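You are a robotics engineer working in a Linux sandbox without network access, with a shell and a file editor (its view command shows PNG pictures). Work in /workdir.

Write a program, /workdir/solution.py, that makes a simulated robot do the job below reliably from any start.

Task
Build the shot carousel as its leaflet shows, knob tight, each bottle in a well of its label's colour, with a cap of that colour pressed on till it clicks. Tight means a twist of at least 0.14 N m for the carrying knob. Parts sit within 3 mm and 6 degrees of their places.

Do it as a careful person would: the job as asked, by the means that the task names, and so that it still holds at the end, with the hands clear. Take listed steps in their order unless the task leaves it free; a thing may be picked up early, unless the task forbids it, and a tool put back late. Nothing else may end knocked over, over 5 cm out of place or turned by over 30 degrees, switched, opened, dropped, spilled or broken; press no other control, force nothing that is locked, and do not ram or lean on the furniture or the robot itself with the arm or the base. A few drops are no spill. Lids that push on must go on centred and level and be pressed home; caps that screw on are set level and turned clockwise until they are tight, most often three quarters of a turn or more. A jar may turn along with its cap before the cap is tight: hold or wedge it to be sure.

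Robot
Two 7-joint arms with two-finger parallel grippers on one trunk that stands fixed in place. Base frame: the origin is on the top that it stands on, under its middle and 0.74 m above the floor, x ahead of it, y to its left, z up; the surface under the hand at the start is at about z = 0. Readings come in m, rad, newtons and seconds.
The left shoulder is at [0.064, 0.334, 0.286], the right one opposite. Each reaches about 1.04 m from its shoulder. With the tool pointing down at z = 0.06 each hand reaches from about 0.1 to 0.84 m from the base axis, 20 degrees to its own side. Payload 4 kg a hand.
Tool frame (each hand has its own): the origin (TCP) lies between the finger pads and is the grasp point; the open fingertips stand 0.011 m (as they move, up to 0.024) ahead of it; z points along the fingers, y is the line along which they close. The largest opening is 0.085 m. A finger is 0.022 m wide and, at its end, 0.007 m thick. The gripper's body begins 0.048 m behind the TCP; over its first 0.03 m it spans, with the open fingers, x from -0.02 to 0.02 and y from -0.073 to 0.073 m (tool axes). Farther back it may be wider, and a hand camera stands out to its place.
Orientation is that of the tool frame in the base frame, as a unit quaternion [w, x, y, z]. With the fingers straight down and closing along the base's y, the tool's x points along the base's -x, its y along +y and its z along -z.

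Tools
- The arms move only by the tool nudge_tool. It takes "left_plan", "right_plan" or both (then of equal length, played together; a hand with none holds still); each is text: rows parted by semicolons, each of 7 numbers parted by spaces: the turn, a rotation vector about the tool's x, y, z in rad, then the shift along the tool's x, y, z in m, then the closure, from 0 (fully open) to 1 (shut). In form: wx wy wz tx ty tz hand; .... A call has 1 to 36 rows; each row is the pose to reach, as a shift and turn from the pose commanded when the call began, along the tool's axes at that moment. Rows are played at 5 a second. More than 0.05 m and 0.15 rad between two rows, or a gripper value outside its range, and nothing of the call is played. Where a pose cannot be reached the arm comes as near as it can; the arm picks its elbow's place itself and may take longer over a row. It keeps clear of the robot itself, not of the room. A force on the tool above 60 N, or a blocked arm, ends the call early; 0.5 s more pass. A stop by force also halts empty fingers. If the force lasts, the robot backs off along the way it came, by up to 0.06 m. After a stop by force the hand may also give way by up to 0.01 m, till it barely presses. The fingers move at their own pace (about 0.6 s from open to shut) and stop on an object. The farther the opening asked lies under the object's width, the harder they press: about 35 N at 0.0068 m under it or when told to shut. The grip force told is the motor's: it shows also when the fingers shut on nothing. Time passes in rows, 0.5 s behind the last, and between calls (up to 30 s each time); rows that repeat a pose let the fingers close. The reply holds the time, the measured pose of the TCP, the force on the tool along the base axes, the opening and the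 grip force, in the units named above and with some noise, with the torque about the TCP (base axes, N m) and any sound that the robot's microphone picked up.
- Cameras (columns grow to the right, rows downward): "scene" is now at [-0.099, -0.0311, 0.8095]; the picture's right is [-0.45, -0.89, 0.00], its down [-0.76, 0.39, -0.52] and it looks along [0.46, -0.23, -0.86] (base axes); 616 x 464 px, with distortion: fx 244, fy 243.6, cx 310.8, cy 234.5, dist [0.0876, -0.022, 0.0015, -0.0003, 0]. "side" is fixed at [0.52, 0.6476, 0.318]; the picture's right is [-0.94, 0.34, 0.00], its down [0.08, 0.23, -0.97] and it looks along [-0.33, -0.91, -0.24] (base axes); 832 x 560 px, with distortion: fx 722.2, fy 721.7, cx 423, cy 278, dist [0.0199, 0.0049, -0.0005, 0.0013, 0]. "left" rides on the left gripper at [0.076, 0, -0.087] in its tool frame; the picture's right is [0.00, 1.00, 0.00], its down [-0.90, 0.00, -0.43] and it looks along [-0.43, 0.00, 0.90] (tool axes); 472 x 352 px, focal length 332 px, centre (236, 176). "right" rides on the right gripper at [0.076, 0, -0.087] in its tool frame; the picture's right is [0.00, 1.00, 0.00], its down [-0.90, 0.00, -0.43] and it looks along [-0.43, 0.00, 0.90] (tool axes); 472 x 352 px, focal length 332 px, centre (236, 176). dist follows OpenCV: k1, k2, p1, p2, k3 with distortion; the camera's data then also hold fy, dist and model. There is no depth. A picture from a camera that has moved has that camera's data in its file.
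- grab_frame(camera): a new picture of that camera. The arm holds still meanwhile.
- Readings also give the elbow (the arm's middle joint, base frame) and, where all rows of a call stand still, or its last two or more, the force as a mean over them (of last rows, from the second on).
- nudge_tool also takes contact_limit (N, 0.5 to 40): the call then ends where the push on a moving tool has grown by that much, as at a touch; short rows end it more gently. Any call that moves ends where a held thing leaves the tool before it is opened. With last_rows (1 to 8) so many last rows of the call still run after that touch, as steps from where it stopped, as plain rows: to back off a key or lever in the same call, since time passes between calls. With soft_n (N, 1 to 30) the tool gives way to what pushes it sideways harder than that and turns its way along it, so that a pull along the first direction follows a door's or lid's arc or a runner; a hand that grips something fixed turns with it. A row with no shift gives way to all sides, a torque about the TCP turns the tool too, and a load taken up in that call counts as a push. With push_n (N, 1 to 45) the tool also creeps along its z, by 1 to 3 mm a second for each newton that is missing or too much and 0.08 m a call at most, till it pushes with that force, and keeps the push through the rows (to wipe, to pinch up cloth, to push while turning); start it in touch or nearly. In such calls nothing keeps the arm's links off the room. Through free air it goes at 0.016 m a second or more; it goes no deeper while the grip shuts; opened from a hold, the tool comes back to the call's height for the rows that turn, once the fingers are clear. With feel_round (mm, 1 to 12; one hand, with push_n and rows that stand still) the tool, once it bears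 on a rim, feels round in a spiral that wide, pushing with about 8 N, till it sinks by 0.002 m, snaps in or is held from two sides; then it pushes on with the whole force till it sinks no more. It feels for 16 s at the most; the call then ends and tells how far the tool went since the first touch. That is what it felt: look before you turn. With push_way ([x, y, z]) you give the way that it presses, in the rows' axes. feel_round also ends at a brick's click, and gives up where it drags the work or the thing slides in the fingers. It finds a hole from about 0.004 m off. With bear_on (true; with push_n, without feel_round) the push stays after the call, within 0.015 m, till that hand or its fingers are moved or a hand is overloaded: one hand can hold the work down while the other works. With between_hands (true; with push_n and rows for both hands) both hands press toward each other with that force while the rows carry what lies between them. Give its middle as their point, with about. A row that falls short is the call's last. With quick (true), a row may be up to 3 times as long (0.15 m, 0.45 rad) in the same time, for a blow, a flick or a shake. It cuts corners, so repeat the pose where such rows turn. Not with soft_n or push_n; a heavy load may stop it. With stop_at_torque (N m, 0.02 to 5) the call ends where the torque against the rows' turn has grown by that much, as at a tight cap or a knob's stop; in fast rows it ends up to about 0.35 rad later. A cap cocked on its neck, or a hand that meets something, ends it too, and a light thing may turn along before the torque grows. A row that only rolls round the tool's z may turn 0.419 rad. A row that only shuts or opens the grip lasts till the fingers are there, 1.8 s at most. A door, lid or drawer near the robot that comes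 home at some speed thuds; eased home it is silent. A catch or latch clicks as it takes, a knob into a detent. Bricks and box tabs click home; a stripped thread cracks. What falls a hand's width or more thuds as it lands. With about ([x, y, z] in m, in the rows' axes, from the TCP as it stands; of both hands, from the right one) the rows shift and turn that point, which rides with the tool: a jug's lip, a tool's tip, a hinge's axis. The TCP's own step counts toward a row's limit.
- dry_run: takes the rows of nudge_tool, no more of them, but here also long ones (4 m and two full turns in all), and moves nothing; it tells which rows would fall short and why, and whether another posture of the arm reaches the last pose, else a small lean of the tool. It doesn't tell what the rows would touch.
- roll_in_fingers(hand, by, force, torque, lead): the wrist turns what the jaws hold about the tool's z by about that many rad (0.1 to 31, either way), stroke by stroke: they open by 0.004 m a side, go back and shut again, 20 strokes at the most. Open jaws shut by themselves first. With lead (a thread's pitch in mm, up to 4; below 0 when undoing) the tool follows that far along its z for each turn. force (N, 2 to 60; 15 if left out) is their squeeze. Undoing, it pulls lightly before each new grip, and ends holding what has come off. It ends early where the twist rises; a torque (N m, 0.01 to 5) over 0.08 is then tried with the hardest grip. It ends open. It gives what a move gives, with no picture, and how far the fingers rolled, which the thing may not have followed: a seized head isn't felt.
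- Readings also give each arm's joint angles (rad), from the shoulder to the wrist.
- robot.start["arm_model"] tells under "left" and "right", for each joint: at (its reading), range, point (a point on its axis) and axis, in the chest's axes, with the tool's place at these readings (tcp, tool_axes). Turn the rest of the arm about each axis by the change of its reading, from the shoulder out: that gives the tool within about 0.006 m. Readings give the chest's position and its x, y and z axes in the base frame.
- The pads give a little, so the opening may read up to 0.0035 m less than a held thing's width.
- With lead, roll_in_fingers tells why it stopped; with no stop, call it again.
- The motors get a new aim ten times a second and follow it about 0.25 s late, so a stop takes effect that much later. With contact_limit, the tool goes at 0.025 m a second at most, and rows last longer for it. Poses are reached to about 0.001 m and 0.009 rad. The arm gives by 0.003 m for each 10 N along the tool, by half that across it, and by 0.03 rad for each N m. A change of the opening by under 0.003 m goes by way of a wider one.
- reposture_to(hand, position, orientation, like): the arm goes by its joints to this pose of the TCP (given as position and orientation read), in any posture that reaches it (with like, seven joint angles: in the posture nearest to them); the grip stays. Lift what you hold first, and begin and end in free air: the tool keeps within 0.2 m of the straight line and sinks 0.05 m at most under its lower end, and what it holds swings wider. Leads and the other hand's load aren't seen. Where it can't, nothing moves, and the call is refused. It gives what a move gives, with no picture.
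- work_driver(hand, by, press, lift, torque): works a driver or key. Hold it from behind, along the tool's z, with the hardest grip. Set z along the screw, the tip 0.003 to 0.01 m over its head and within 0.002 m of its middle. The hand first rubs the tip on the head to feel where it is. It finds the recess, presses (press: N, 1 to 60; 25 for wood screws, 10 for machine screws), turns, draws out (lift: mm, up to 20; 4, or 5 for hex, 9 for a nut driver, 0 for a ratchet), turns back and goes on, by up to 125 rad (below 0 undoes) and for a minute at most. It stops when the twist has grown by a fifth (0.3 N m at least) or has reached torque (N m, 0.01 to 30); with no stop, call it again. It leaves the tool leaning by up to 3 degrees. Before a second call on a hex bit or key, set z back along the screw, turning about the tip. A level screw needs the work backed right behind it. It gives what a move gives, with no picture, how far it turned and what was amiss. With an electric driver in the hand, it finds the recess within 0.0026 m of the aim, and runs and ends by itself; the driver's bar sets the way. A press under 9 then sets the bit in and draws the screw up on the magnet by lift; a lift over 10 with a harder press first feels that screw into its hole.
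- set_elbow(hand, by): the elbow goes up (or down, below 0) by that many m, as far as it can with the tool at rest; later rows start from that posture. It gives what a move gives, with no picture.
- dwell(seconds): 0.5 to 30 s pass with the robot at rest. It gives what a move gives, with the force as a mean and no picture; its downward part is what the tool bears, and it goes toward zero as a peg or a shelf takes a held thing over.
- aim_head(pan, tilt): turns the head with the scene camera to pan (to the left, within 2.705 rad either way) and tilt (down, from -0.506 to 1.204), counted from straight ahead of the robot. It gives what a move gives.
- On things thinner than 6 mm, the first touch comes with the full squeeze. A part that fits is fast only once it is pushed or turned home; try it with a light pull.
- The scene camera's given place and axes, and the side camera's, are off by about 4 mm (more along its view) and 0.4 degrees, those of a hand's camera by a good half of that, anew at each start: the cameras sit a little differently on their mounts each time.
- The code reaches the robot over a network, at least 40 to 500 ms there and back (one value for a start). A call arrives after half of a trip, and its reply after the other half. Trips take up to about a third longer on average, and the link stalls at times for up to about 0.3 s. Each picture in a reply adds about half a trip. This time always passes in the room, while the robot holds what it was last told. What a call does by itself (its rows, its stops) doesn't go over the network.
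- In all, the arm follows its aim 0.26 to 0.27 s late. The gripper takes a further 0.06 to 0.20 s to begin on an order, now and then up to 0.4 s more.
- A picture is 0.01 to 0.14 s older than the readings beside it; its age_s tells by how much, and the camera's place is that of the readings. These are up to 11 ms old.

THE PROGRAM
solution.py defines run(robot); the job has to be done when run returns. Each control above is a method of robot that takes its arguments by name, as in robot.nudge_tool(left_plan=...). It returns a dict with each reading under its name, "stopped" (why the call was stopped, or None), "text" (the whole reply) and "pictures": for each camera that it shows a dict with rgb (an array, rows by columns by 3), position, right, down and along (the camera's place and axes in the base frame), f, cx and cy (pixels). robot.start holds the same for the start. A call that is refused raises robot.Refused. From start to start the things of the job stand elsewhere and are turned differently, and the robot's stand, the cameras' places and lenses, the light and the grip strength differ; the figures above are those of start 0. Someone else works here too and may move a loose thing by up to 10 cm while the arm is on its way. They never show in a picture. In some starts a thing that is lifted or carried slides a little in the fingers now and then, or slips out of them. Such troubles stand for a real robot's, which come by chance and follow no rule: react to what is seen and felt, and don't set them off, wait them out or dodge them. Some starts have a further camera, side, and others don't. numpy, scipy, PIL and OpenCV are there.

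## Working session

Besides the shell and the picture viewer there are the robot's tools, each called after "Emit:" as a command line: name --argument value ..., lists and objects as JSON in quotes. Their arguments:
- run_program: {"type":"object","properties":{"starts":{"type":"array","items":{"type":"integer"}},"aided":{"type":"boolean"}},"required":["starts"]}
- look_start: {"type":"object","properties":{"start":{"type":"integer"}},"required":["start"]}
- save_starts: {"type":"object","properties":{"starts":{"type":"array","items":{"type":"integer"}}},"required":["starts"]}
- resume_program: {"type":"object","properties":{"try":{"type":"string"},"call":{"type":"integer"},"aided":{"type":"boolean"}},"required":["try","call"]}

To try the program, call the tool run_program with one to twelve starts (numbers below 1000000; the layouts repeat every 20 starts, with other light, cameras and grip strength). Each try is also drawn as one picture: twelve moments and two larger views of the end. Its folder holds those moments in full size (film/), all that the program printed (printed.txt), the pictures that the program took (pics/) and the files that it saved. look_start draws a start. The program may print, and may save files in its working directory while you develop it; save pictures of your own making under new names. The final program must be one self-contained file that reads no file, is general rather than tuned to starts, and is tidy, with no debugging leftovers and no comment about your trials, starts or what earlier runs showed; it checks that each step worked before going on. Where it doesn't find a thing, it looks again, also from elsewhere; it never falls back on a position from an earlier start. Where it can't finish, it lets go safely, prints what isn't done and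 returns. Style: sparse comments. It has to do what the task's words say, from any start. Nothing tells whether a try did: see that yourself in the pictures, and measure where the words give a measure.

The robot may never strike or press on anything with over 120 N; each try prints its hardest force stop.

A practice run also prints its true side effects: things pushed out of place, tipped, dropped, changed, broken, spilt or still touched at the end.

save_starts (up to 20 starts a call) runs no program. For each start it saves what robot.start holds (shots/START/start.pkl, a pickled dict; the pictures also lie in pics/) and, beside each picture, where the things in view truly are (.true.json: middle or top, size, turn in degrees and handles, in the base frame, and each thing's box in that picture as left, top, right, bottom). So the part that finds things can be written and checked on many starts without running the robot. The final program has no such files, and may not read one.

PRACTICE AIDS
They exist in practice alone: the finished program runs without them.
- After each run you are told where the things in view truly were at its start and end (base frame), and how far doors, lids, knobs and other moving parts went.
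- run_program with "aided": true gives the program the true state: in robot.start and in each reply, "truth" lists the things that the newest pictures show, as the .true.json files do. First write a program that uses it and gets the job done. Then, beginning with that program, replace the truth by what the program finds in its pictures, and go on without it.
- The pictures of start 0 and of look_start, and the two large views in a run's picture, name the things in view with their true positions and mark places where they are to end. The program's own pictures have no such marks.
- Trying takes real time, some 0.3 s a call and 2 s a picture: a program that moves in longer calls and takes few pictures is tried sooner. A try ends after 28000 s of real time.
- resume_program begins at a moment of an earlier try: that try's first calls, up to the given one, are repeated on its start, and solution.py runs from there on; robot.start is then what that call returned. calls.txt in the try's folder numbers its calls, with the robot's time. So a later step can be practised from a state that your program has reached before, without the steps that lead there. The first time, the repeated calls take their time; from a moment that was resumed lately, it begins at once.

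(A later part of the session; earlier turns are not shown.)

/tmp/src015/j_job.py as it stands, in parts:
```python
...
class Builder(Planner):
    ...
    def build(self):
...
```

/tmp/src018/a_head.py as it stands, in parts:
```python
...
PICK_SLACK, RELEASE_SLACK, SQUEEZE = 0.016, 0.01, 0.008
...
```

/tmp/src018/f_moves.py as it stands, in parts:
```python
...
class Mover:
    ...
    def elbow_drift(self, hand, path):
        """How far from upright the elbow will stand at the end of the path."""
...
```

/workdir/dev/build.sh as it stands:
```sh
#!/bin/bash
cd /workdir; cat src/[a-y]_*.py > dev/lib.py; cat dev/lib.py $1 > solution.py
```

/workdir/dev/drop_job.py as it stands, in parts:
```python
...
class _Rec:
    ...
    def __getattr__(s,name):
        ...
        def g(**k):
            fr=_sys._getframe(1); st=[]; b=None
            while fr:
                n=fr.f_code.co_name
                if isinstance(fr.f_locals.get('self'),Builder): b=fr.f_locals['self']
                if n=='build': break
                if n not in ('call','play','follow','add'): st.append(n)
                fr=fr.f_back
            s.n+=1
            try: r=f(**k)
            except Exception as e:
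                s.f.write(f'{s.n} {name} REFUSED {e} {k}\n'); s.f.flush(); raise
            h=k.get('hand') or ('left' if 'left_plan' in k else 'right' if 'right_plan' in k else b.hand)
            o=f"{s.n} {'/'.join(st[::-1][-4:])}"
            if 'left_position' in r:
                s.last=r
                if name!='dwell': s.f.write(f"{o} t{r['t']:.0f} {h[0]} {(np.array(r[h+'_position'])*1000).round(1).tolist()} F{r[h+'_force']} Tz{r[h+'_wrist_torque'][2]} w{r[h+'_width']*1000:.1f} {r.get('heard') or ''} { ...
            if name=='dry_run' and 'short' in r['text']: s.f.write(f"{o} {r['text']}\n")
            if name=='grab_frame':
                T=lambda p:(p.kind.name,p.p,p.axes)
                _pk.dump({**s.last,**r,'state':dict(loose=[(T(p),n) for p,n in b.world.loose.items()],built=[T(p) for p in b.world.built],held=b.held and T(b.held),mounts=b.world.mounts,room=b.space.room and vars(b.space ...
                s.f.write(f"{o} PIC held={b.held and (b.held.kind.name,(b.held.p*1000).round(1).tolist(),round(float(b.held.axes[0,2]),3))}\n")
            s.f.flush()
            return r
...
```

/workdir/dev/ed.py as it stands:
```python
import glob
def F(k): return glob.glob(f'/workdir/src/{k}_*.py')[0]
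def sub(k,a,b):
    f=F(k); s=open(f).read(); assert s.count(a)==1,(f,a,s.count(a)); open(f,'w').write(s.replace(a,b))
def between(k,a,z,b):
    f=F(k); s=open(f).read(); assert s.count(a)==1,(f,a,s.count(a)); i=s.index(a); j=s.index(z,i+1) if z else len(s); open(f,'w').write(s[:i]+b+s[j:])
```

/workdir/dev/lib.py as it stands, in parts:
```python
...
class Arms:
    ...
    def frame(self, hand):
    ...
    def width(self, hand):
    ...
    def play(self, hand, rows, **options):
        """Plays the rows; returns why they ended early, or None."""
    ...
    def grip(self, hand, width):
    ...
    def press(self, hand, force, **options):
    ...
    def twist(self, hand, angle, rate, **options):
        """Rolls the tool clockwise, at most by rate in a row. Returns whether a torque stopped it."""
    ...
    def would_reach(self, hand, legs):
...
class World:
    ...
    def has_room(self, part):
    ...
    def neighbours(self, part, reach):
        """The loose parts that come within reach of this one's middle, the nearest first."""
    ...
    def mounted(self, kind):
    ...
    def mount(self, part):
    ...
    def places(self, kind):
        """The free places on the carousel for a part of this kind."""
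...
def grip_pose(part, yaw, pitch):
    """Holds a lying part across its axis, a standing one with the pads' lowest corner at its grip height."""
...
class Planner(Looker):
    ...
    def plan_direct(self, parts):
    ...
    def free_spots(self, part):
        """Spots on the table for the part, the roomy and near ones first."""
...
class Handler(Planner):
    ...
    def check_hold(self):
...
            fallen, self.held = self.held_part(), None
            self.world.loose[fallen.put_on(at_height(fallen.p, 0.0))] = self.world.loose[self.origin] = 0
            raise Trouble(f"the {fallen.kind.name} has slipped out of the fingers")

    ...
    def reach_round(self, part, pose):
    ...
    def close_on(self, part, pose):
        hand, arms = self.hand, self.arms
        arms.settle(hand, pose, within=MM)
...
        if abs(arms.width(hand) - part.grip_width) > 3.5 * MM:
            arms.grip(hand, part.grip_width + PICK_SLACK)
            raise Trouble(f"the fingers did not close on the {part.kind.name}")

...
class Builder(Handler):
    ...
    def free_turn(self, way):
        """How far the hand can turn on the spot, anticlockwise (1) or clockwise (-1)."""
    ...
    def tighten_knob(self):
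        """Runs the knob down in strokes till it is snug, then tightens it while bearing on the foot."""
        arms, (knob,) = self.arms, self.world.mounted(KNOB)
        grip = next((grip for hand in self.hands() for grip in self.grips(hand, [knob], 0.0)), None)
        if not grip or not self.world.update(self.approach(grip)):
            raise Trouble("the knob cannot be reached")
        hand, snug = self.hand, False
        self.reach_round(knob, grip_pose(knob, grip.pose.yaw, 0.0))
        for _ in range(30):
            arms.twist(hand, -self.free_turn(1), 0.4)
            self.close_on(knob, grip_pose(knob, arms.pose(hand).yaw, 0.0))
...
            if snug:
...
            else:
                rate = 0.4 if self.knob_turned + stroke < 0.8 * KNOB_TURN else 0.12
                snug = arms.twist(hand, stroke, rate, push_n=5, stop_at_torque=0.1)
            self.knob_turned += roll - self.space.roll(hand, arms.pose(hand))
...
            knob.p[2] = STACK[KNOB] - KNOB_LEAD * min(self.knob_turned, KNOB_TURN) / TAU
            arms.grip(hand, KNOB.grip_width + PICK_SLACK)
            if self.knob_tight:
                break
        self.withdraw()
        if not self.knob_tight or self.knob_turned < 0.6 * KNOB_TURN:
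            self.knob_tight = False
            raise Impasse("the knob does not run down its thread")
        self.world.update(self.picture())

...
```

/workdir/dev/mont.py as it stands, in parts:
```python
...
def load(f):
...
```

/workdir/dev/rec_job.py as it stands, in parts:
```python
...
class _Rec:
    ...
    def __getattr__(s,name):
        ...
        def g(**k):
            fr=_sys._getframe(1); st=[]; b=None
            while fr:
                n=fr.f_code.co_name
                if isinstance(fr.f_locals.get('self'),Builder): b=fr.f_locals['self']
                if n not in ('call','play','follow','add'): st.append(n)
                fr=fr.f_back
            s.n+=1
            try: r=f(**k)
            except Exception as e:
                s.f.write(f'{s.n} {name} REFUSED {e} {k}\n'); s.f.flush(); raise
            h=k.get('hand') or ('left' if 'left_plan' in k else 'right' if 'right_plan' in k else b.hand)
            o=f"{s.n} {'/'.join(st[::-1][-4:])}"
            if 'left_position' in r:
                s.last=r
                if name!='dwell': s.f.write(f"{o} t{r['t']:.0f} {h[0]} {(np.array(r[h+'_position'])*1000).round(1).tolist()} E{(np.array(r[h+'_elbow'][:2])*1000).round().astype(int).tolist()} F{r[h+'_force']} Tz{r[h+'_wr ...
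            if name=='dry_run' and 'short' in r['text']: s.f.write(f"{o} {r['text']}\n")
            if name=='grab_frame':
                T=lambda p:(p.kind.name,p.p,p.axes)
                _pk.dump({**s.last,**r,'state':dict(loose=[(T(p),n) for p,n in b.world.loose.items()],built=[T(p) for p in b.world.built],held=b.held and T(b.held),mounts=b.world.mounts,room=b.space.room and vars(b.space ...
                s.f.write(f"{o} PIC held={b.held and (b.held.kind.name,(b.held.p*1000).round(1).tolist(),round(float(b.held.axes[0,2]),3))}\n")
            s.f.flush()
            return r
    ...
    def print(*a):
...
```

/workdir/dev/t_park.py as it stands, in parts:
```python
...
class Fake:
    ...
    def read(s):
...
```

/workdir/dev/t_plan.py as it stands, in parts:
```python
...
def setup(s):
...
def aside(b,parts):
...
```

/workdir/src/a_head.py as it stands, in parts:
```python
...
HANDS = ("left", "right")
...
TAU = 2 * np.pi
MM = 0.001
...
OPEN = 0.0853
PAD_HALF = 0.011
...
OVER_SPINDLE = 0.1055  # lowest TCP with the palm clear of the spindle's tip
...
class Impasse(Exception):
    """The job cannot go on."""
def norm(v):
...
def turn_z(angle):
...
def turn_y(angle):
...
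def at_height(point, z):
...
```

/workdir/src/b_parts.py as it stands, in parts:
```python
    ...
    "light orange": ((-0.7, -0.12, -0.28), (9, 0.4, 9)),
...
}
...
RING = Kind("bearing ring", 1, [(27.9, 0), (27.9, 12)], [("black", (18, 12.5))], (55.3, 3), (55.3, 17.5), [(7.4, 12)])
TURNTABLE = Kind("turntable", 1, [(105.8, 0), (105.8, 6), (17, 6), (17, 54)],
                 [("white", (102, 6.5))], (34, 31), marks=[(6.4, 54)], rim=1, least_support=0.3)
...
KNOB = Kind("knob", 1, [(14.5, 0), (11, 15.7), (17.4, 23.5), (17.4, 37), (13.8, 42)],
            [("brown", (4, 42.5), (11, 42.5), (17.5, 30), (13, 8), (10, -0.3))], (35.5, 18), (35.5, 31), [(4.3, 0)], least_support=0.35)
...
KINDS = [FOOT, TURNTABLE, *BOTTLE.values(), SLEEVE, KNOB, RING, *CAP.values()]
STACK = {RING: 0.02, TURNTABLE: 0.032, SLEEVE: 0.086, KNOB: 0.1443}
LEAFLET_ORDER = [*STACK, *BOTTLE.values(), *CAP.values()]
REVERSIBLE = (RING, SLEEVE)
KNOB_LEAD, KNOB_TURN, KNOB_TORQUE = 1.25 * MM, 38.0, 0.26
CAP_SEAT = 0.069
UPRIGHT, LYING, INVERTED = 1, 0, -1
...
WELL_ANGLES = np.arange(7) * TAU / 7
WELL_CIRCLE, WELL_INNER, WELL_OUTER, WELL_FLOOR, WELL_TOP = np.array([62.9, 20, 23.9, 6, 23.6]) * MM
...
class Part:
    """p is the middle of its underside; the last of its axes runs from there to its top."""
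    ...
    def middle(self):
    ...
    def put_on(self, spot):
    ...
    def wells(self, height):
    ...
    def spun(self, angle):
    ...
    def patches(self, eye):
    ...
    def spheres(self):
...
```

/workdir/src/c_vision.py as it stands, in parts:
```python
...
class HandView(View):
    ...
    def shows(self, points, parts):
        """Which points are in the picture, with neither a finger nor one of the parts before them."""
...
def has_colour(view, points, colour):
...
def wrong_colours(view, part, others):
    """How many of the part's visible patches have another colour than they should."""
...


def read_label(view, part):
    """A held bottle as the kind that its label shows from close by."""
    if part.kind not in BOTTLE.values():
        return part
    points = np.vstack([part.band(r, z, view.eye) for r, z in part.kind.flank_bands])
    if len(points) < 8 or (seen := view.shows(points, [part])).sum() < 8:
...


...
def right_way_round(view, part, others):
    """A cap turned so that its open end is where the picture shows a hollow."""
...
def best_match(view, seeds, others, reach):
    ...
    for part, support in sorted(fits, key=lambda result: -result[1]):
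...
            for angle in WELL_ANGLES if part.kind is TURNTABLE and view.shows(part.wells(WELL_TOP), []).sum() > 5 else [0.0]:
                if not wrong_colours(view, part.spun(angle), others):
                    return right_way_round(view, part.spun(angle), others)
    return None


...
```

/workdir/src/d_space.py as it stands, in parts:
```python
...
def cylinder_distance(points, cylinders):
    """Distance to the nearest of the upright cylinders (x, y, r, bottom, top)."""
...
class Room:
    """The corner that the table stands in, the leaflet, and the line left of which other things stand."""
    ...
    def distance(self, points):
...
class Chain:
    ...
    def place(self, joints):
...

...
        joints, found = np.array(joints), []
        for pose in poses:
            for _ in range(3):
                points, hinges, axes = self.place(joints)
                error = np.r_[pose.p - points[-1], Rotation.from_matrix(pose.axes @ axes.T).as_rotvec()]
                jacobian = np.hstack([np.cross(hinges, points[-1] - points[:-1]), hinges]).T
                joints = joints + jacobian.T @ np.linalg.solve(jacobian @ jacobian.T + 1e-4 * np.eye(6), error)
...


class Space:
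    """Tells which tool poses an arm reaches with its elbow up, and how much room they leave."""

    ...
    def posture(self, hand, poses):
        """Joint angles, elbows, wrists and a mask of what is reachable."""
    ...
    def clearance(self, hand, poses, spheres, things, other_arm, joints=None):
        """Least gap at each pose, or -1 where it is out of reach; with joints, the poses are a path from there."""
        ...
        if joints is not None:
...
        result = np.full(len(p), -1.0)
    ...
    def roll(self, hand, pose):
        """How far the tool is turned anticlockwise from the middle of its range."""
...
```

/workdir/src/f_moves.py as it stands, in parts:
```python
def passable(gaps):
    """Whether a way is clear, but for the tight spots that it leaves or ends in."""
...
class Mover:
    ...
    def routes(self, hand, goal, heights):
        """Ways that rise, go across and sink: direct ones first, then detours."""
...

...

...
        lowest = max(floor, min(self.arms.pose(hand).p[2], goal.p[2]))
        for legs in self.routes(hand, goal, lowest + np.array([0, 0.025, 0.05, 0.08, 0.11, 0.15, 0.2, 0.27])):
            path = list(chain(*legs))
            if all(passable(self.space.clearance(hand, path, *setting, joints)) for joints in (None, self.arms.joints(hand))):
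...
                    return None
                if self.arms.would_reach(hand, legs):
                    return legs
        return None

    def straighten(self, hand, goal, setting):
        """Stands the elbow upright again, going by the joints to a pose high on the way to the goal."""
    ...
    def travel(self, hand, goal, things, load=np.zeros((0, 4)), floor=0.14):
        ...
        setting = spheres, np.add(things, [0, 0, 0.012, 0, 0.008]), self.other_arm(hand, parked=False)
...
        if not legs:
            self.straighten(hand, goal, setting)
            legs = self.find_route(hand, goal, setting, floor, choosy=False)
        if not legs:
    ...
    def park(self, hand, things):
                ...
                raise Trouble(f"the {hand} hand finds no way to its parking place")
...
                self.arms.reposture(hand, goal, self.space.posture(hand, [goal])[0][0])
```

View /tmp/m.png

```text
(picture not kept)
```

```bash
cd /workdir && grep -n SQUEEZE src/*.py | cut -c1-120; PYTHONPATH=dev python3 - <<'E'
from ed import *
sub('a','PICK_SLACK, RELEASE_SLACK, SQUEEZE = 0.016, 0.01, 0.008','PICK_SLACK, RELEASE_SLACK = 0.016, 0.01')
sub('j','''        if self.arms.width(self.hand) < self.origin.grip_width - SQUEEZE + 1.5 * MM:
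''','''        if self.arms.width(self.hand) < self.origin.grip_width - 3.5 * MM:
            self.arms.grip(self.hand, 0)
        if self.arms.width(self.hand) < 4 * MM:
''')
sub('j','arms.grip(hand, part.grip_width - SQUEEZE)','arms.grip(hand, 0)')
sub('b','1.25 * MM, 38.0, 0.19','1.25 * MM, 38.0, 0.26')
sub('j','''            stroke, roll = self.free_turn(-1), self.space.roll(hand, arms.pose(hand))
            if snug:
                arms.press(hand, 12)
                snug = self.knob_tight = arms.twist(hand, min(stroke, 0.5), 0.015, push_n=12, stop_at_torque=KNOB_TORQUE)
''','''            stroke, roll, gripped_at = self.free_turn(-1), self.space.roll(hand, arms.pose(hand)), arms.frame(hand)[0]
            if snug:
                arms.press(hand, 7)
                snug = self.knob_tight = arms.twist(hand, min(stroke, 0.65), 0.02, push_n=7, stop_at_torque=KNOB_TORQUE)
''')
sub('j','''            arms.grip(hand, KNOB.grip_width + PICK_SLACK)
''','''            knob.p = (gripped_at + arms.frame(hand)[0]) / 2
            knob.p[2] = STACK[KNOB] - KNOB_LEAD * min(self.knob_turned, KNOB_TURN) / TAU
            arms.grip(hand, KNOB.grip_width + PICK_SLACK)
''')
sub('j','''        for _ in range(30):
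            knob.p[2] = STACK[KNOB] - KNOB_LEAD * min(self.knob_turned, KNOB_TURN) / TAU
''','''        for _ in range(30):
''')
# elbow
between('d','    def elbows(self','class Space','''    def track(self, joints, poses):
        """The joint angles and the elbow's places along a path."""
        joints, found = np.array(joints), []
        for pose in poses:
            for _ in range(3):
                points, hinges, axes = self.place(joints)
                error = np.r_[pose.p - points[-1], Rotation.from_matrix(pose.axes @ axes.T).as_rotvec()]
                jacobian = np.hstack([np.cross(hinges, points[-1] - points[:-1]), hinges]).T
                joints = joints + jacobian.T @ np.linalg.solve(jacobian @ jacobian.T + 1e-4 * np.eye(6), error)
            found.append((joints, points[3]))
        return tuple(map(np.array, zip(*found)))


''')
sub('d','elbows = self.chain[hand].elbows(joints, poses)','_, elbows = self.chain[hand].track(joints, poses)')
between('f','    def elbow_drift','    def straighten','''    def keeps_posture(self, hand, path):
        """Whether the elbow stays foreseeable on the path, and ends about upright and not leaning to a near wall."""
        joints, elbows = self.space.chain[hand].track(self.arms.joints(hand), path)
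        upright, to_wall = self.space.posture(hand, path[-1:])[1][0], self.space.room.distance
        off_singular = np.hypot(np.sin(joints[:, 1]), np.maximum(np.cos(joints[:, 2]), 0)).min()
        return off_singular > 0.55 and norm(elbows[-1] - upright) < 0.15 and to_wall(elbows[-1]) > min(to_wall(upright) - 0.01, 0.13)

    def find_route(self, hand, goal, setting, floor, choosy):
        lowest = max(floor, min(self.arms.pose(hand).p[2], goal.p[2]))
        for legs in self.routes(hand, goal, lowest + np.array([0, 0.025, 0.05, 0.08, 0.11, 0.15, 0.2, 0.27])):
            path = list(chain(*legs))
            if all(passable(self.space.clearance(hand, path, *setting, joints)) for joints in (None, self.arms.joints(hand))):
                if choosy and not self.keeps_posture(hand, path):
                    return None
                if self.arms.would_reach(hand, legs):
                    return legs
        return None

''')
sub('f','''        twisted = abs(self.arms.joints(hand)[2]) > 1.5 and self.arms.joints(hand)[1] < 0
        legs = not twisted and self.find_route(hand, goal, setting, floor, 0.15)
''','''        legs = self.find_route(hand, goal, setting, floor, choosy=True)
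''')
sub('f','floor, np.inf)','floor, choosy=False)')
sub('f','if self.elbow_drift(hand, [goal]) > 0.03 or abs(self.arms.joints(hand)[2]) > 1.5:','if abs(self.arms.joints(hand)[2]) > 0.3:')
# vision
sub('c','''        if support > part.kind.least_support * (0.85 if part.stance == LYING else 1):
            for angle in WELL_ANGLES if part.kind is TURNTABLE and view.shows(part.wells(WELL_TOP), []).sum() > 5 else [0.0]:
                if not wrong_colours(view, part.spun(angle), others):
                    return right_way_round(view, part.spun(angle), others)
''','''        lenience = np.clip(norm(view.eye - part.middle) / 0.28, 0.7, 0.85 if part.stance == LYING else 1)
        if support > lenience * part.kind.least_support:
            for angle in WELL_ANGLES if part.kind is TURNTABLE and view.shows(part.wells(WELL_TOP), []).sum() > 5 else [0.0]:
                if not wrong_colours(view, part.spun(angle), others):
                    return right_way_round(view, part.spun(angle), others)
''')
between('c','    patches = [(points[view.shows','def read_label','''    patches = [(points, view.shows(points, [part, *others]), colour) for points, colour in part.patches(view.eye) if len(points)]
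    return sum(not has_colour(view, points[seen], colour) for points, seen, colour in patches if seen.sum() > max(8, len(seen) / 4))


''')
sub('b','''    "green well": ((-9, -9, -0.3), (9, -0.12, 9)),
    "orange well": ((-9, -0.12, -0.3), (9, 9, 9)),''','''    "green well": ((-9, -9, -0.34), (9, -0.06, 9)),
    "orange well": ((-9, -0.14, -0.34), (9, 9, 9)),''')
E
python3 - <<'E'
s=open('/workdir/dev/rec_job.py').read()
s=s.replace("where=o)","where=o,origin=b.origin and T(b.origin),knob=(b.knob_turned,b.knob_tight),closure=b.arms.closure)")
s=s.replace("                if n=='build': break\n","")
s=s.replace(" F{r[h+'_force']}"," E{(np.array(r[h+'_elbow'][:2])*1000).round().astype(int).tolist()} F{r[h+'_force']}")
open('/workdir/dev/rec_job.py','w').write(s)
E
cat > dev/resume_job.py <<'E'


# resume with the state that the earlier try had at its last picture before the call
_Builder=Builder
class Builder(_Builder):
    def measure_room(b):
        import glob,os,pickle,json
        n=os.getcwd().split('_start')[1]; t=b.robot.start['t']; run=json.load(open('/tmp/resume.json'))[n]
        R=[pickle.load(open(f,'rb')) for f in sorted(glob.glob(f'/workdir/runs/{run}_start{n}/g*.pkl'))]
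        r=[r for r in R if r['t']<=t+1.0][-1]; s=r['state']; KN={k.name:k for k in KINDS}; P=lambda t:t and Part(KN[t[0]],t[1],t[2])
        b.space.room=Room(**s['room']); w=b.world; w.mounts=s['mounts']; w.loose={P(t):n for t,n in s['loose']}; w.built=[P(t) for t in s['built']]
        b.held=P(s['held']); b.origin=P(s.get('origin')); b.hand=list(r['pictures'])[0]
        b.knob_turned,b.knob_tight=s.get('knob') or ((38,True) if len(w.built)>5 else (2.0*len(w.mounted(KNOB)),False))
        b.arms.closure=s.get('closure') or {h:float(np.clip(1-b.arms.width(h)/OPEN,0,1)) for h in HANDS}
        print('resumed at',s['where'])
E
cat > /tmp/k_job.py <<'E'
    def advance(b):
        arms=b.arms; b.tighten_knob(); h=b.hand; (knob,)=b.world.mounted(KNOB); print('turned',b.knob_turned)
        pose=grip_pose(knob,arms.pose(h).yaw,0.0); b.reach_round(knob,pose); b.close_on(knob,pose); arms.press(h,6); out=[]
        for i in range(16):
            p,axes=arms.aim[h]; arms.play(h,[(p,axes@turn_z(-0.04))]*2); out.append(arms.reading[h+'_wrist_torque'][2])
        print('undo',*out); arms.grip(h,0.05); raise Impasse('test')
E
grep -E "tighten_knob/approach/picture" runs/018_*/log.txt | cut -c1-60; echo '{"38":"018","30":"018","37":"018","35":"018","36":"018"}' > /tmp/resume.json; dev/build.sh "dev/resume_job.py /tmp/k_job.py dev/rec_job.py"; python3 -c "import solution"
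```

```text
src/a_head.py:21:PICK_SLACK, RELEASE_SLACK, SQUEEZE = 0.016, 0.01, 0.008
src/j_job.py:18:        if self.arms.width(self.hand) < self.origin.grip_width - SQUEEZE + 1.5 * MM:
src/j_job.py:53:        arms.grip(hand, part.grip_width - SQUEEZE)
runs/018_start30/log.txt:177 step/tighten_knob/approach/pict
runs/018_start31/log.txt:153 step/tighten_knob/approach/pict
runs/018_start32/log.txt:178 step/tighten_knob/approach/pict
runs/018_start33/log.txt:213 step/tighten_knob/approach/pict
runs/018_start34/log.txt:182 step/tighten_knob/approach/pict
runs/018_start35/log.txt:198 step/tighten_knob/approach/pict
runs/018_start37/log.txt:160 step/tighten_knob/approach/pict
runs/018_start38/log.txt:150 step/tighten_knob/approach/pict
runs/018_start39/log.txt:189 step/tighten_knob/approach/pict
```

Emit:
resume_program --try "018_start38" --call 150

```text
start 38: the program ran to its end; ended at 440 s after 91 calls; force stops 0; side effects: none; picture: runs/022_start38/film.png
truly, at the start (base frame, m): carousel foot middle [0.359, -0.153, 0.075], turned -84.0 degrees; bearing ring middle [0.495, 0.001, 0.006], turned -96.0 degrees; day turntable middle [0.301, 0.077, 0.027], turned -102.0 degrees; ginger shot bottle middle [0.284, -0.467, 0.042], turned -176.0 degrees; turmeric shot bottle middle [0.191, -0.416, 0.042], turned -135.0 degrees; ginger shot bottle middle [0.182, -0.164, 0.042], turned 130.0 degrees; turmeric shot bottle middle [0.391, -0.295, 0.042], turned 55.0 degrees; ginger shot bottle middle [0.484, -0.306, 0.042], turned -169.0 degrees; turmeric shot bottle middle [0.199, -0.228, 0.042], turned 114.0 degrees; ginger shot bottle middle [0.093, -0.473, 0.042], turned 11.0 degrees; column sleeve middle [0.482, -0.078, 0.025], turned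 -155.0 degrees; green shot cap middle [0.32, -0.357, 0.009], turned 48.0 degrees; orange shot cap middle [0.416, -0.407, 0.009], turned -141.0 degrees; green shot cap middle [0.066, -0.19, 0.009], turned -161.0 degrees; orange shot cap middle [0.555, -0.507, 0.009], turned 101.0 degrees; green shot cap middle [0.183, -0.084, 0.009], turned -159.0 degrees
truly, at the end (base frame, m): carousel foot middle [0.359, -0.153, 0.075], turned -84.0 degrees; bearing ring middle [0.359, -0.154, 0.026], turned -99.0 degrees; day turntable middle [0.359, -0.154, 0.059], turned -131.0 degrees; ginger shot bottle middle [0.284, -0.467, 0.042], turned -176.0 degrees; turmeric shot bottle middle [0.191, -0.416, 0.042], turned -135.0 degrees; ginger shot bottle middle [0.182, -0.164, 0.042], turned 130.0 degrees; turmeric shot bottle middle [0.391, -0.295, 0.042], turned 55.0 degrees; ginger shot bottle middle [0.484, -0.306, 0.042], turned -169.0 degrees; turmeric shot bottle middle [0.199, -0.228, 0.042], turned 114.0 degrees; ginger shot bottle middle [0.093, -0.473, 0.042], turned 11.0 degrees; column sleeve middle [0.359, -0.153, 0.111], turned -143.0 degrees; green shot cap middle [0.32, -0.357, 0.009], turned 48.0 degrees; orange shot cap middle [0.416, -0.407, 0.009], turned -141.0 degrees; green shot cap middle [0.066, -0.19, 0.009], turned -161.0 degrees; orange shot cap middle [0.555, -0.507, 0.009], turned 101.0 degrees; green shot cap middle [0.183, -0.084, 0.009], turned -159.0 degrees
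[0] resumed at 150 step/tighten_knob/approach/picture
[67] turned 37.99866016452689
[86] undo -0.26 -0.21 -0.21 -0.25 -0.19 -0.16 -0.16 -0.13 -0.08 -0.1 -0.09 -0.03 -0.01 -0.01 -0.02 -0.04
[87] Stopping: test.
[91] Not done: 4 x ginger bottle not in place; 3 x turmeric bottle not in place; 4 x green cap not in place; 3 x orange cap not in place.
real 444 cpu 3
```

Emit:
resume_program --try "018_start37" --call 160

```text
start 37: the program ran to its end; ended at 448 s after 92 calls; force stops 0; side effects: none; picture: runs/023_start37/film.png
truly, at the start (base frame, m): carousel foot middle [0.312, -0.033, 0.075], turned -94.0 degrees; bearing ring middle [0.467, -0.101, 0.006], turned 170.0 degrees; day turntable middle [0.342, 0.2, 0.027], turned -88.0 degrees; ginger shot bottle middle [0.362, -0.29, 0.042], turned -165.0 degrees; turmeric shot bottle middle [0.183, -0.143, 0.042], turned -108.0 degrees; ginger shot bottle middle [0.436, -0.358, 0.042], turned 12.0 degrees; turmeric shot bottle middle [0.271, -0.308, 0.042], turned -24.0 degrees; ginger shot bottle middle [0.164, 0.02, 0.042], turned 82.0 degrees; turmeric shot bottle middle [0.43, 0.033, 0.042], turned 102.0 degrees; ginger shot bottle middle [0.485, -0.3, 0.042], turned -81.0 degrees; column sleeve middle [0.49, 0.187, 0.025], turned 130.0 degrees; green shot cap middle [0.117, -0.143, 0.009], turned 110.0 degrees; orange shot cap middle [0.174, -0.35, 0.009], turned -116.0 degrees; green shot cap middle [0.365, -0.351, 0.009], turned 18.0 degrees; orange shot cap middle [0.377, -0.417, 0.009], turned -164.0 degrees; green shot cap middle [0.099, -0.422, 0.009], turned -139.0 degrees
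truly, at the end (base frame, m): carousel foot middle [0.311, -0.033, 0.075], turned -94.0 degrees; bearing ring middle [0.312, -0.033, 0.026], turned 150.0 degrees; day turntable middle [0.312, -0.033, 0.059], turned -119.0 degrees; ginger shot bottle middle [0.362, -0.29, 0.042], turned -165.0 degrees; turmeric shot bottle middle [0.183, -0.143, 0.042], turned -108.0 degrees; ginger shot bottle middle [0.436, -0.358, 0.042], turned 12.0 degrees; turmeric shot bottle middle [0.271, -0.308, 0.042], turned -24.0 degrees; ginger shot bottle middle [0.164, 0.02, 0.042], turned 82.0 degrees; turmeric shot bottle middle [0.43, 0.033, 0.042], turned 102.0 degrees; ginger shot bottle middle [0.485, -0.3, 0.042], turned -81.0 degrees; column sleeve middle [0.312, -0.033, 0.111], turned 81.0 degrees; green shot cap middle [0.117, -0.143, 0.009], turned 110.0 degrees; orange shot cap middle [0.174, -0.35, 0.009], turned -116.0 degrees; green shot cap middle [0.365, -0.351, 0.009], turned 18.0 degrees; orange shot cap middle [0.377, -0.417, 0.009], turned -164.0 degrees; green shot cap middle [0.099, -0.422, 0.009], turned -139.0 degrees
[0] resumed at 160 step/tighten_knob/approach/picture
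[68] turned 37.46306155811385
[87] undo -0.24 -0.22 -0.26 -0.24 -0.17 -0.16 -0.12 -0.14 -0.13 -0.08 -0.06 -0.05 -0.02 -0.01 -0.05 -0.01
[88] Stopping: test.
[92] Not done: 4 x ginger bottle not in place; 3 x turmeric bottle not in place; 4 x green cap not in place; 3 x orange cap not in place.
real 359 cpu 3
```

```bash
cd /workdir; cat dev/t_park.py dev/t_plan.py; for r in 022_start38 023_start37; do grep -E "tighten_knob/(twist|press)" runs/$r/log.txt | grep -v " w5" | sed 's/run\/advance\/tighten_knob\///; s/stopped in row \([0-9]*\) ([a-z]* hand)/STOP\1/' | cut -c1-110 | sed -n '1,3p;9,$p'; done
```

```text
from u import *
from kin import Kin,Rot
from multiprocessing import Pool
class Refused(Exception): pass
class Fake:
    Refused=Refused
    def __init__(s,start):
        s.start=start; s.k={h:Kin(start['arm_model'][h]) for h in HANDS}; s.q={h:np.array(start[h+'_joint angles']) for h in HANDS}; s.log=[]; s.w={h:OPEN for h in HANDS}; s.t=0
    def read(s):
        r={'stopped':None}
        for h in HANDS:
            p,R,P,_=s.k[h].fk(s.q[h]); x,y,z,w=Rot.from_matrix(R).as_quat()
            r.update({h+'_position':p,h+'_orientation':[w,x,y,z],h+'_width':s.w[h],h+'_joint angles':s.q[h],h+'_elbow':P[3]})
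        return r
    def rows(s,k):
        h='left' if 'left_plan' in k else 'right'; rows=np.array([r.split() for r in k[h+'_plan'].split(';')],float); K=s.k[h]; q=s.q[h]; p,R,_,_=K.fk(q); last=np.zeros(7); bad=False
        for row in rows:
            for r in np.linspace(last,row,int(max(norm(row[:3]-last[:3])/.08,norm(row[3:6]-last[3:6])/.025))+2)[1:]:
                q,e=K.ik(q,p+R@r[3:6],R@turn(r[:3])); bad|=e>.004
            last=row
        return h,q,bad,rows
    def dry_run(s,**k):
        bad=s.rows(k)[2]; s.log+=['x']*int(bad); return {'text':'would fall short' if bad else ''}
    def nudge_tool(s,**k):
        h,s.q[h],bad,rows=s.rows(k); s.w[h]=OPEN*(1-rows[-1,6]); s.t+=.2*len(rows)+.8; s.log.append(f'{h[0]}{len(rows)}'); return s.read()
    def reposture_to(s,hand,position,orientation,like):
        w,x,y,z=orientation; K=s.k[hand]; q,e=K.ik(np.array(like),np.array(position),Rot.from_quat([x,y,z,w]).as_matrix())
        P=np.array([K.fk(j)[0] for j in np.linspace(s.q[hand],q,20)]); dev=norm(P-np.linspace(P[0],P[-1],20)).max()
        if e>.004 or dev>.2 or P[:,2].min()<min(P[0,2],P[-1,2])-.05: s.log.append('REFUSED'); raise Refused()
        s.q[hand]=q; s.t+=7; s.log.append(f'{hand[0].upper()}P{dev*100:.0f}'); return s.read()
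def one(n):
    r=Fake(L(f'shots/{n}/start.pkl')); b=Mover(r); b.space.room=find_room([View(r.start['pictures']['scene'])]); t0=time.time()
    if not b.space.room: return f'{n} noroom'
    try:
        for h in HANDS: b.park(h,Looker.ANYTHING)
    except Trouble as e: r.log.append(str(e))
    return f'{n} {time.time()-t0:.0f}s '+' '.join(r.log)
if __name__=='__main__':
    import os
    for o in Pool(2).imap(one,sorted(map(int,os.listdir('shots')))): print(o)
from u import *
from multiprocessing import Pool
from t_park import Fake
FULL={int(d.split('start')[1]):f for d,f in L('/workdir/dev/rec.pkl')[1].items()}; K={k.name:k for k in KINDS}
def setup(s):
    r=Fake(L(f'/workdir/shots/{s}/start.pkl')); b=Builder(r)
    b.space.room=find_room([View(r.start['pictures']['scene'])])
    for h in HANDS: b.park(h,b.ANYTHING)
    T=json.load(open(glob.glob(f'/workdir/shots/{s}/**/*scene.true.json',recursive=True)[0])); T=truth_parts(T['things'] if isinstance(T,dict) else T)
    if s in FULL: T=[Part(K[k],at_height(p,0.0)) for k,p in FULL[s]]
    w=b.world; w.loose={p:1 for p in T}; b.space.room.left=w.found(TURNTABLE)[0].p[1]+0.136; w.mount(w.found(FOOT)[0]); r.log.clear()
    b.picture=lambda:None
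    return b
def take(b,g):
    b.approach(g); b.arms.move(g.hand,g.pose); del b.world.loose[g.part]; b.hold(g.part); b.origin=g.part; b.arms.move(g.hand,g.pose.shifted(g.lift))
def aside(b,parts):
    near=[o for p in parts for o in b.world.neighbours(p,.12)[:3]]
    g=next(filter(None,map(b.plan_aside,[parts,*([o] for o in near)])),None)
    if not g: raise Trouble('no aside')
    take(b,g); spots=b.free_spots(b.origin)
    for spot,yaw in islice(chain(b.releases(b.hand,b.held,b.origin,spots,True),b.releases(b.hand,b.held,b.origin,spots,False)),3):
        if b.carry(spot+.11*UP,yaw): break
    else: raise Trouble('no carry')
    pose=rest_pose(b.held,spot,yaw); b.arms.move(b.hand,pose); q=carried(b.held,pose); b.world.loose[q]=1; b.held=None; b.withdraw()
    return f' [{"" if g.part in parts else "NB "}{g.hand[0]}{g.pose.pitch}>{pose.pitch:.1f} s{g.part.stance}>{q.stance}]'
def one(s):
    b=setup(s); w=b.world; t0=time.time(); out=f'{s}:'
    for kind in LEAFLET_ORDER:
        out+=' '+kind.name[:2].upper(); n=0
        while w.found(kind):
          try:
            n+=1
            if n>12: raise Trouble('loop')
            near=[p for p in w.neighbours(w.built[0],kind.radius+.008) if p.kind is not kind] if kind is TURNTABLE else []
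            if near: out+=aside(b,near[:1]); continue
            g=b.plan_direct(w.found(kind))
            if not g: out+=aside(b,w.found(kind)); continue
            take(b,g); G=b.grips(g.hand,w.places(kind),g.pose.pitch,RELEASE_SLACK)
            p=next((x for x in G[:12:4] if b.carry(at_height(x.part.p,hover_height(x.part)),x.pose.yaw)),None)
            if not p: raise Trouble('no carry')
            b.arms.move(b.hand,p.pose); out+=f' {g.hand[0]}{g.pose.pitch or ""}'
            if kind is KNOB: out+=f'({b.free_turn(-1):.1f},{b.free_turn(1):.1f})'
            b.held=None; w.mount(p.part); b.withdraw()
          except Trouble as e: return out+f' FAIL {e}'
    lg=b.robot.log
    return out+f' {time.time()-t0:.0f}s sim {b.robot.t:.0f} rp{sum("P" in x for x in lg)} x{lg.count("x")} ref{lg.count("REFUSED")}'
if __name__=='__main__':
    for o in Pool(2).imap(one,map(int,sys.argv[1:]) if sys.argv[1:] else range(20)): print(o)
8 twist t255 r [358.7, -152.3, 184.4] E[176, -317] F[-4.5, 0.0, 6.8] Tz0.02 w34.6  
15 twist t271 r [358.8, -152.5, 182.8] E[184, -328] F[-3.3, 2.0, 5.4] Tz0.01 w34.8  
21 twist t286 r [359.0, -153.0, 181.8] E[194, -335] F[-2.3, -1.1, 5.9] Tz0.04 w34.7  
53 twist t374 r [358.9, -153.0, 176.6] E[200, -338] F[0.5, -1.8, 3.5] Tz0.06 w35.3  
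58 twist t386 r [358.2, -153.2, 176.7] E[254, -396] F[0.3, 0.1, 0.6] Tz0.03 w36.0  STOP23: the torque grew by 
62 press t393 r [358.8, -153.0, 176.3] E[407, -463] F[1.2, -1.5, 7.8] Tz0.01 w34.7  
63 twist t400 r [358.7, -152.7, 175.9] E[390, -468] F[0.4, 0.3, 0.1] Tz-0.15 w34.7  STOP21: the torque grew by
9 twist t264 r [311.3, -33.0, 184.4] E[172, -245] F[0.2, 2.0, 3.4] Tz0.02 w35.1  
14 twist t278 r [311.2, -32.7, 181.8] E[203, -264] F[-0.2, -2.4, 4.4] Tz0.01 w35.2  
20 twist t293 r [311.3, -32.8, 181.6] E[219, -275] F[-1.1, -0.7, 4.1] Tz0.03 w35.6  
53 twist t382 r [311.8, -33.4, 177.1] E[225, -276] F[1.0, -1.3, 4.8] Tz0.02 w35.6  
59 twist t395 r [311.9, -32.4, 176.7] E[342, -326] F[0.0, 0.3, 0.4] Tz-0.09 w35.6  STOP18: the torque grew by 
63 press t402 r [311.9, -32.9, 177.2] E[434, -326] F[-0.4, -2.7, 7.1] Tz-0.03 w35.7  
64 twist t408 r [311.6, -32.9, 177.1] E[421, -329] F[0.1, 0.2, -0.3] Tz-0.25 w35.7  STOP20: the torque grew by
```

```bash
cd /workdir
cat > dev/t_drop.py <<'E'
from t_plan import *
import copy
def scene(b0,rng):
    b=copy.copy(b0); b=setup(b0) if isinstance(b0,int) else b
    w=b.world; order=[k for k in LEAFLET_ORDER for _ in range(len(w.found(k)))]; n=rng.choice([0,*range(2,len(order))])
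    for i,k in enumerate(order[:n+1]):
        if k is TURNTABLE:
            for p in w.neighbours(w.built[0],k.radius+.008):
                if p.kind is not k: p.p=b.free_spots(p)[0]
        p=rng.choice(w.found(k)); del w.loose[p]
        if i<n: w.mount(rng.choice(w.places(k)).spun(rng.uniform(0,TAU)))
    while True:
        at=p.p+rng.normal(0,.035,3)+(w.built[0].p-p.p)*rng.uniform()*(rng.uniform()<.3)
        tilt=rng.choice([0,TAU/4,np.pi]) if 'cap' in k.name else 0 if k is RING else TAU/4
        q=Part(k,np.zeros(3),turn_z(rng.uniform(0,TAU))@turn_y(tilt)).put_on(at_height(at,0.0)); S=q.spheres()[:,:3]
        if w.has_room(q) and b.space.room.distance(S).min()>-.008 and cylinder_distance(S,b.space.stands).min()>0 and at[0]>0: break
    w.loose={x:n for x,n in w.loose.items() if x.kind is not k or rng.uniform()<2}; w.loose[q]=9
    return b,q
def solve(b,q):
    w=b.world; out=''; rest=[p for p in w.loose if p is not q and p.kind is q.kind]
    try:
        for i in range(9):
            mine=[q] if q in w.loose else [p for p in w.loose if p.kind is q.kind][-1:]; q=mine[0]
            if b.plan_direct(mine): return 'ok  '+out
            out+=aside(b,mine)
        return 'LOOP'+out
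    except Trouble as e: return f'FAIL{out} {e}'
def case(n):
    t0=time.time(); b,q=scene(n%20,np.random.default_rng(n)); sp=b.space; c=b.world.built[0].p
    d=f'{n} {q.kind.name} s{q.stance} {q.middle[:2].round(2)} car {norm((q.middle-c)[:2]):.2f} room {sp.room.distance(q.spot):.2f} stand {cylinder_distance(q.spot,sp.stands):.2f}'
    return solve(b,q)+f' | {d} {time.time()-t0:.0f}s'
if __name__=='__main__':
    N=eval(sys.argv[1]); R=[]
    for o in Pool(2).imap(case,N):
        R.append(o)
        if o[:2]!='ok' or len(sys.argv)>2: print(o,flush=True)
    print(sum(o[:2]=='ok' for o in R),'of',len(R),[int(o.split('| ')[1].split()[0]) for o in R if o[:2]!='ok'])
E
time dev/py dev/t_drop.py "range(160)"
```

```text
FAIL no aside | 12 green cap s0 [ 0.24 -0.04] car 0.13 room 0.24 stand 0.18 3s
FAIL no aside | 20 orange cap s0 [ 0.22 -0.55] car 0.38 room 0.12 stand 0.22 7s
FAIL there is no way to the ginger bottle | 37 ginger bottle s0 [0.11 0.05] car 0.22 room 0.28 stand 0.07 4s
LOOP [NB l0.2>0.2 s1>1] [NB l0.2>0.2 s1>1] [NB l0.2>0.2 s1>1] [NB l0.2>0.2 s1>1] [NB l0.2>0.2 s1>1] [NB l0.2>0.2 s1>1] [NB l0.2>0.2 s1>1] [NB l0.2>0.2 s1>1] [NB l0.2>0.2 s1>1] | 74 ginger bottle s0 [ 0.16 -0.34] car 0.46 room 0.08 stand 0.05 26s
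LOOP [NB l0.0>-0.0 s1>1] [NB l0.0>0.0 s1>1] [NB l0.0>0.0 s1>1] [NB l0.0>0.0 s1>1] [NB l0.0>0.0 s1>1] [NB l0.0>0.0 s1>1] [NB l0.0>0.0 s1>1] [NB l0.0>0.0 s1>1] [NB l0.0>0.0 s1>1] | 116 ginger bottle s0 [ 0.27 -0.03] car 0.14 room 0.16 stand 0.20 23s
FAIL [r0.0>0.0 s0>0] there is no way to the turmeric bottle | 125 turmeric bottle s0 [0.15 0.06] car 0.19 room 0.32 stand 0.10 6s
FAIL [r0.0>0.0 s0>0] there is no way to the turmeric bottle | 145 turmeric bottle s0 [0.18 0.05] car 0.16 room 0.29 stand 0.13 4s
FAIL no aside | 146 orange cap s0 [ 0.21 -0.04] car 0.13 room 0.27 stand 0.16 3s
LOOP [NB r0.0>0.0 s1>1] [NB l0.0>-0.0 s1>1] [NB r0.0>0.0 s1>1] [NB r0.0>0.0 s1>1] [NB r0.0>0.0 s1>1] [NB r0.0>0.0 s1>1] [NB r0.0>0.0 s1>1] [NB r0.0>0.0 s1>1] [NB r0.0>0.0 s1>1] | 150 turmeric bottle s0 [ 0.32 -0.09] car 0.13 room 0.18 stand 0.26 35s
151 of 160 [12, 20, 37, 74, 116, 125, 145, 146, 150]
real	6m40.342s
user	12m17.572s
sys	0m1.796s
```

```bash
cd /workdir; grep -H "left the tool" runs/01[4-8]*/log.txt | sed 's/runs\///; s/\/log.txt//; s/F\[.*w/w/; s/stopped in row//; s/ (.*//' | cut -c1-150; cat runs/01[4-8]*/log.txt | grep -cE "pick/move "
```

```text
014_start2:254 fetch/pick/move t629 r [368.6, -134.0, 202.0] w 7
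015_start20:95 fetch/pick/move t156 l [478.2, -55.7, 121.9] w 7
015_start20:189 fetch/pick/move t520 r [427.4, -178.2, 201.4] w 7
015_start20:220 hover/carry/travel t576 r [256.7, -356.9, 282.3] w 10
015_start20:### Trying again: the right hand was stopped on its way:  10
015_start23:81 fetch/pick/move t144 l [476.3, 184.7, 134.6] w 7
015_start23:92 fetch/pick/move t167 l [468.7, 192.0, 133.5] w 7
015_start28:424 hover/carry/travel t1053 r [422.8, -245.6, 280.3] w 8
015_start28:### Trying again: the right hand was stopped on its way:  8
017_start927:216 run/run/tip/move t457 r [398.3, -224.0, 193.0] w 7
018_start31:238 advance/step/pick/move t476 r [344.1, -175.2, 197.1] w 7
018_start31:343 advance/step/pick/move t659 r [141.2, -56.6, 193.3] w 7
018_start34:333 <genexpr>/try_spot/carry/travel t741 r [438.8, -214.2, 201.8] w 10
018_start34:500 advance/step/pick/move t1081 r [99.4, 182.9, 138.2] w 7
018_start35:118 advance/step/pick/move t205 r [308.1, -117.3, 166.7] w 7
018_start35:150 advance/step/pick/move t261 r [475.0, -367.9, 158.4] w 7
018_start35:338 advance/step/pick/move t648 r [200.7, -374.2, 203.8] w 7
355
```

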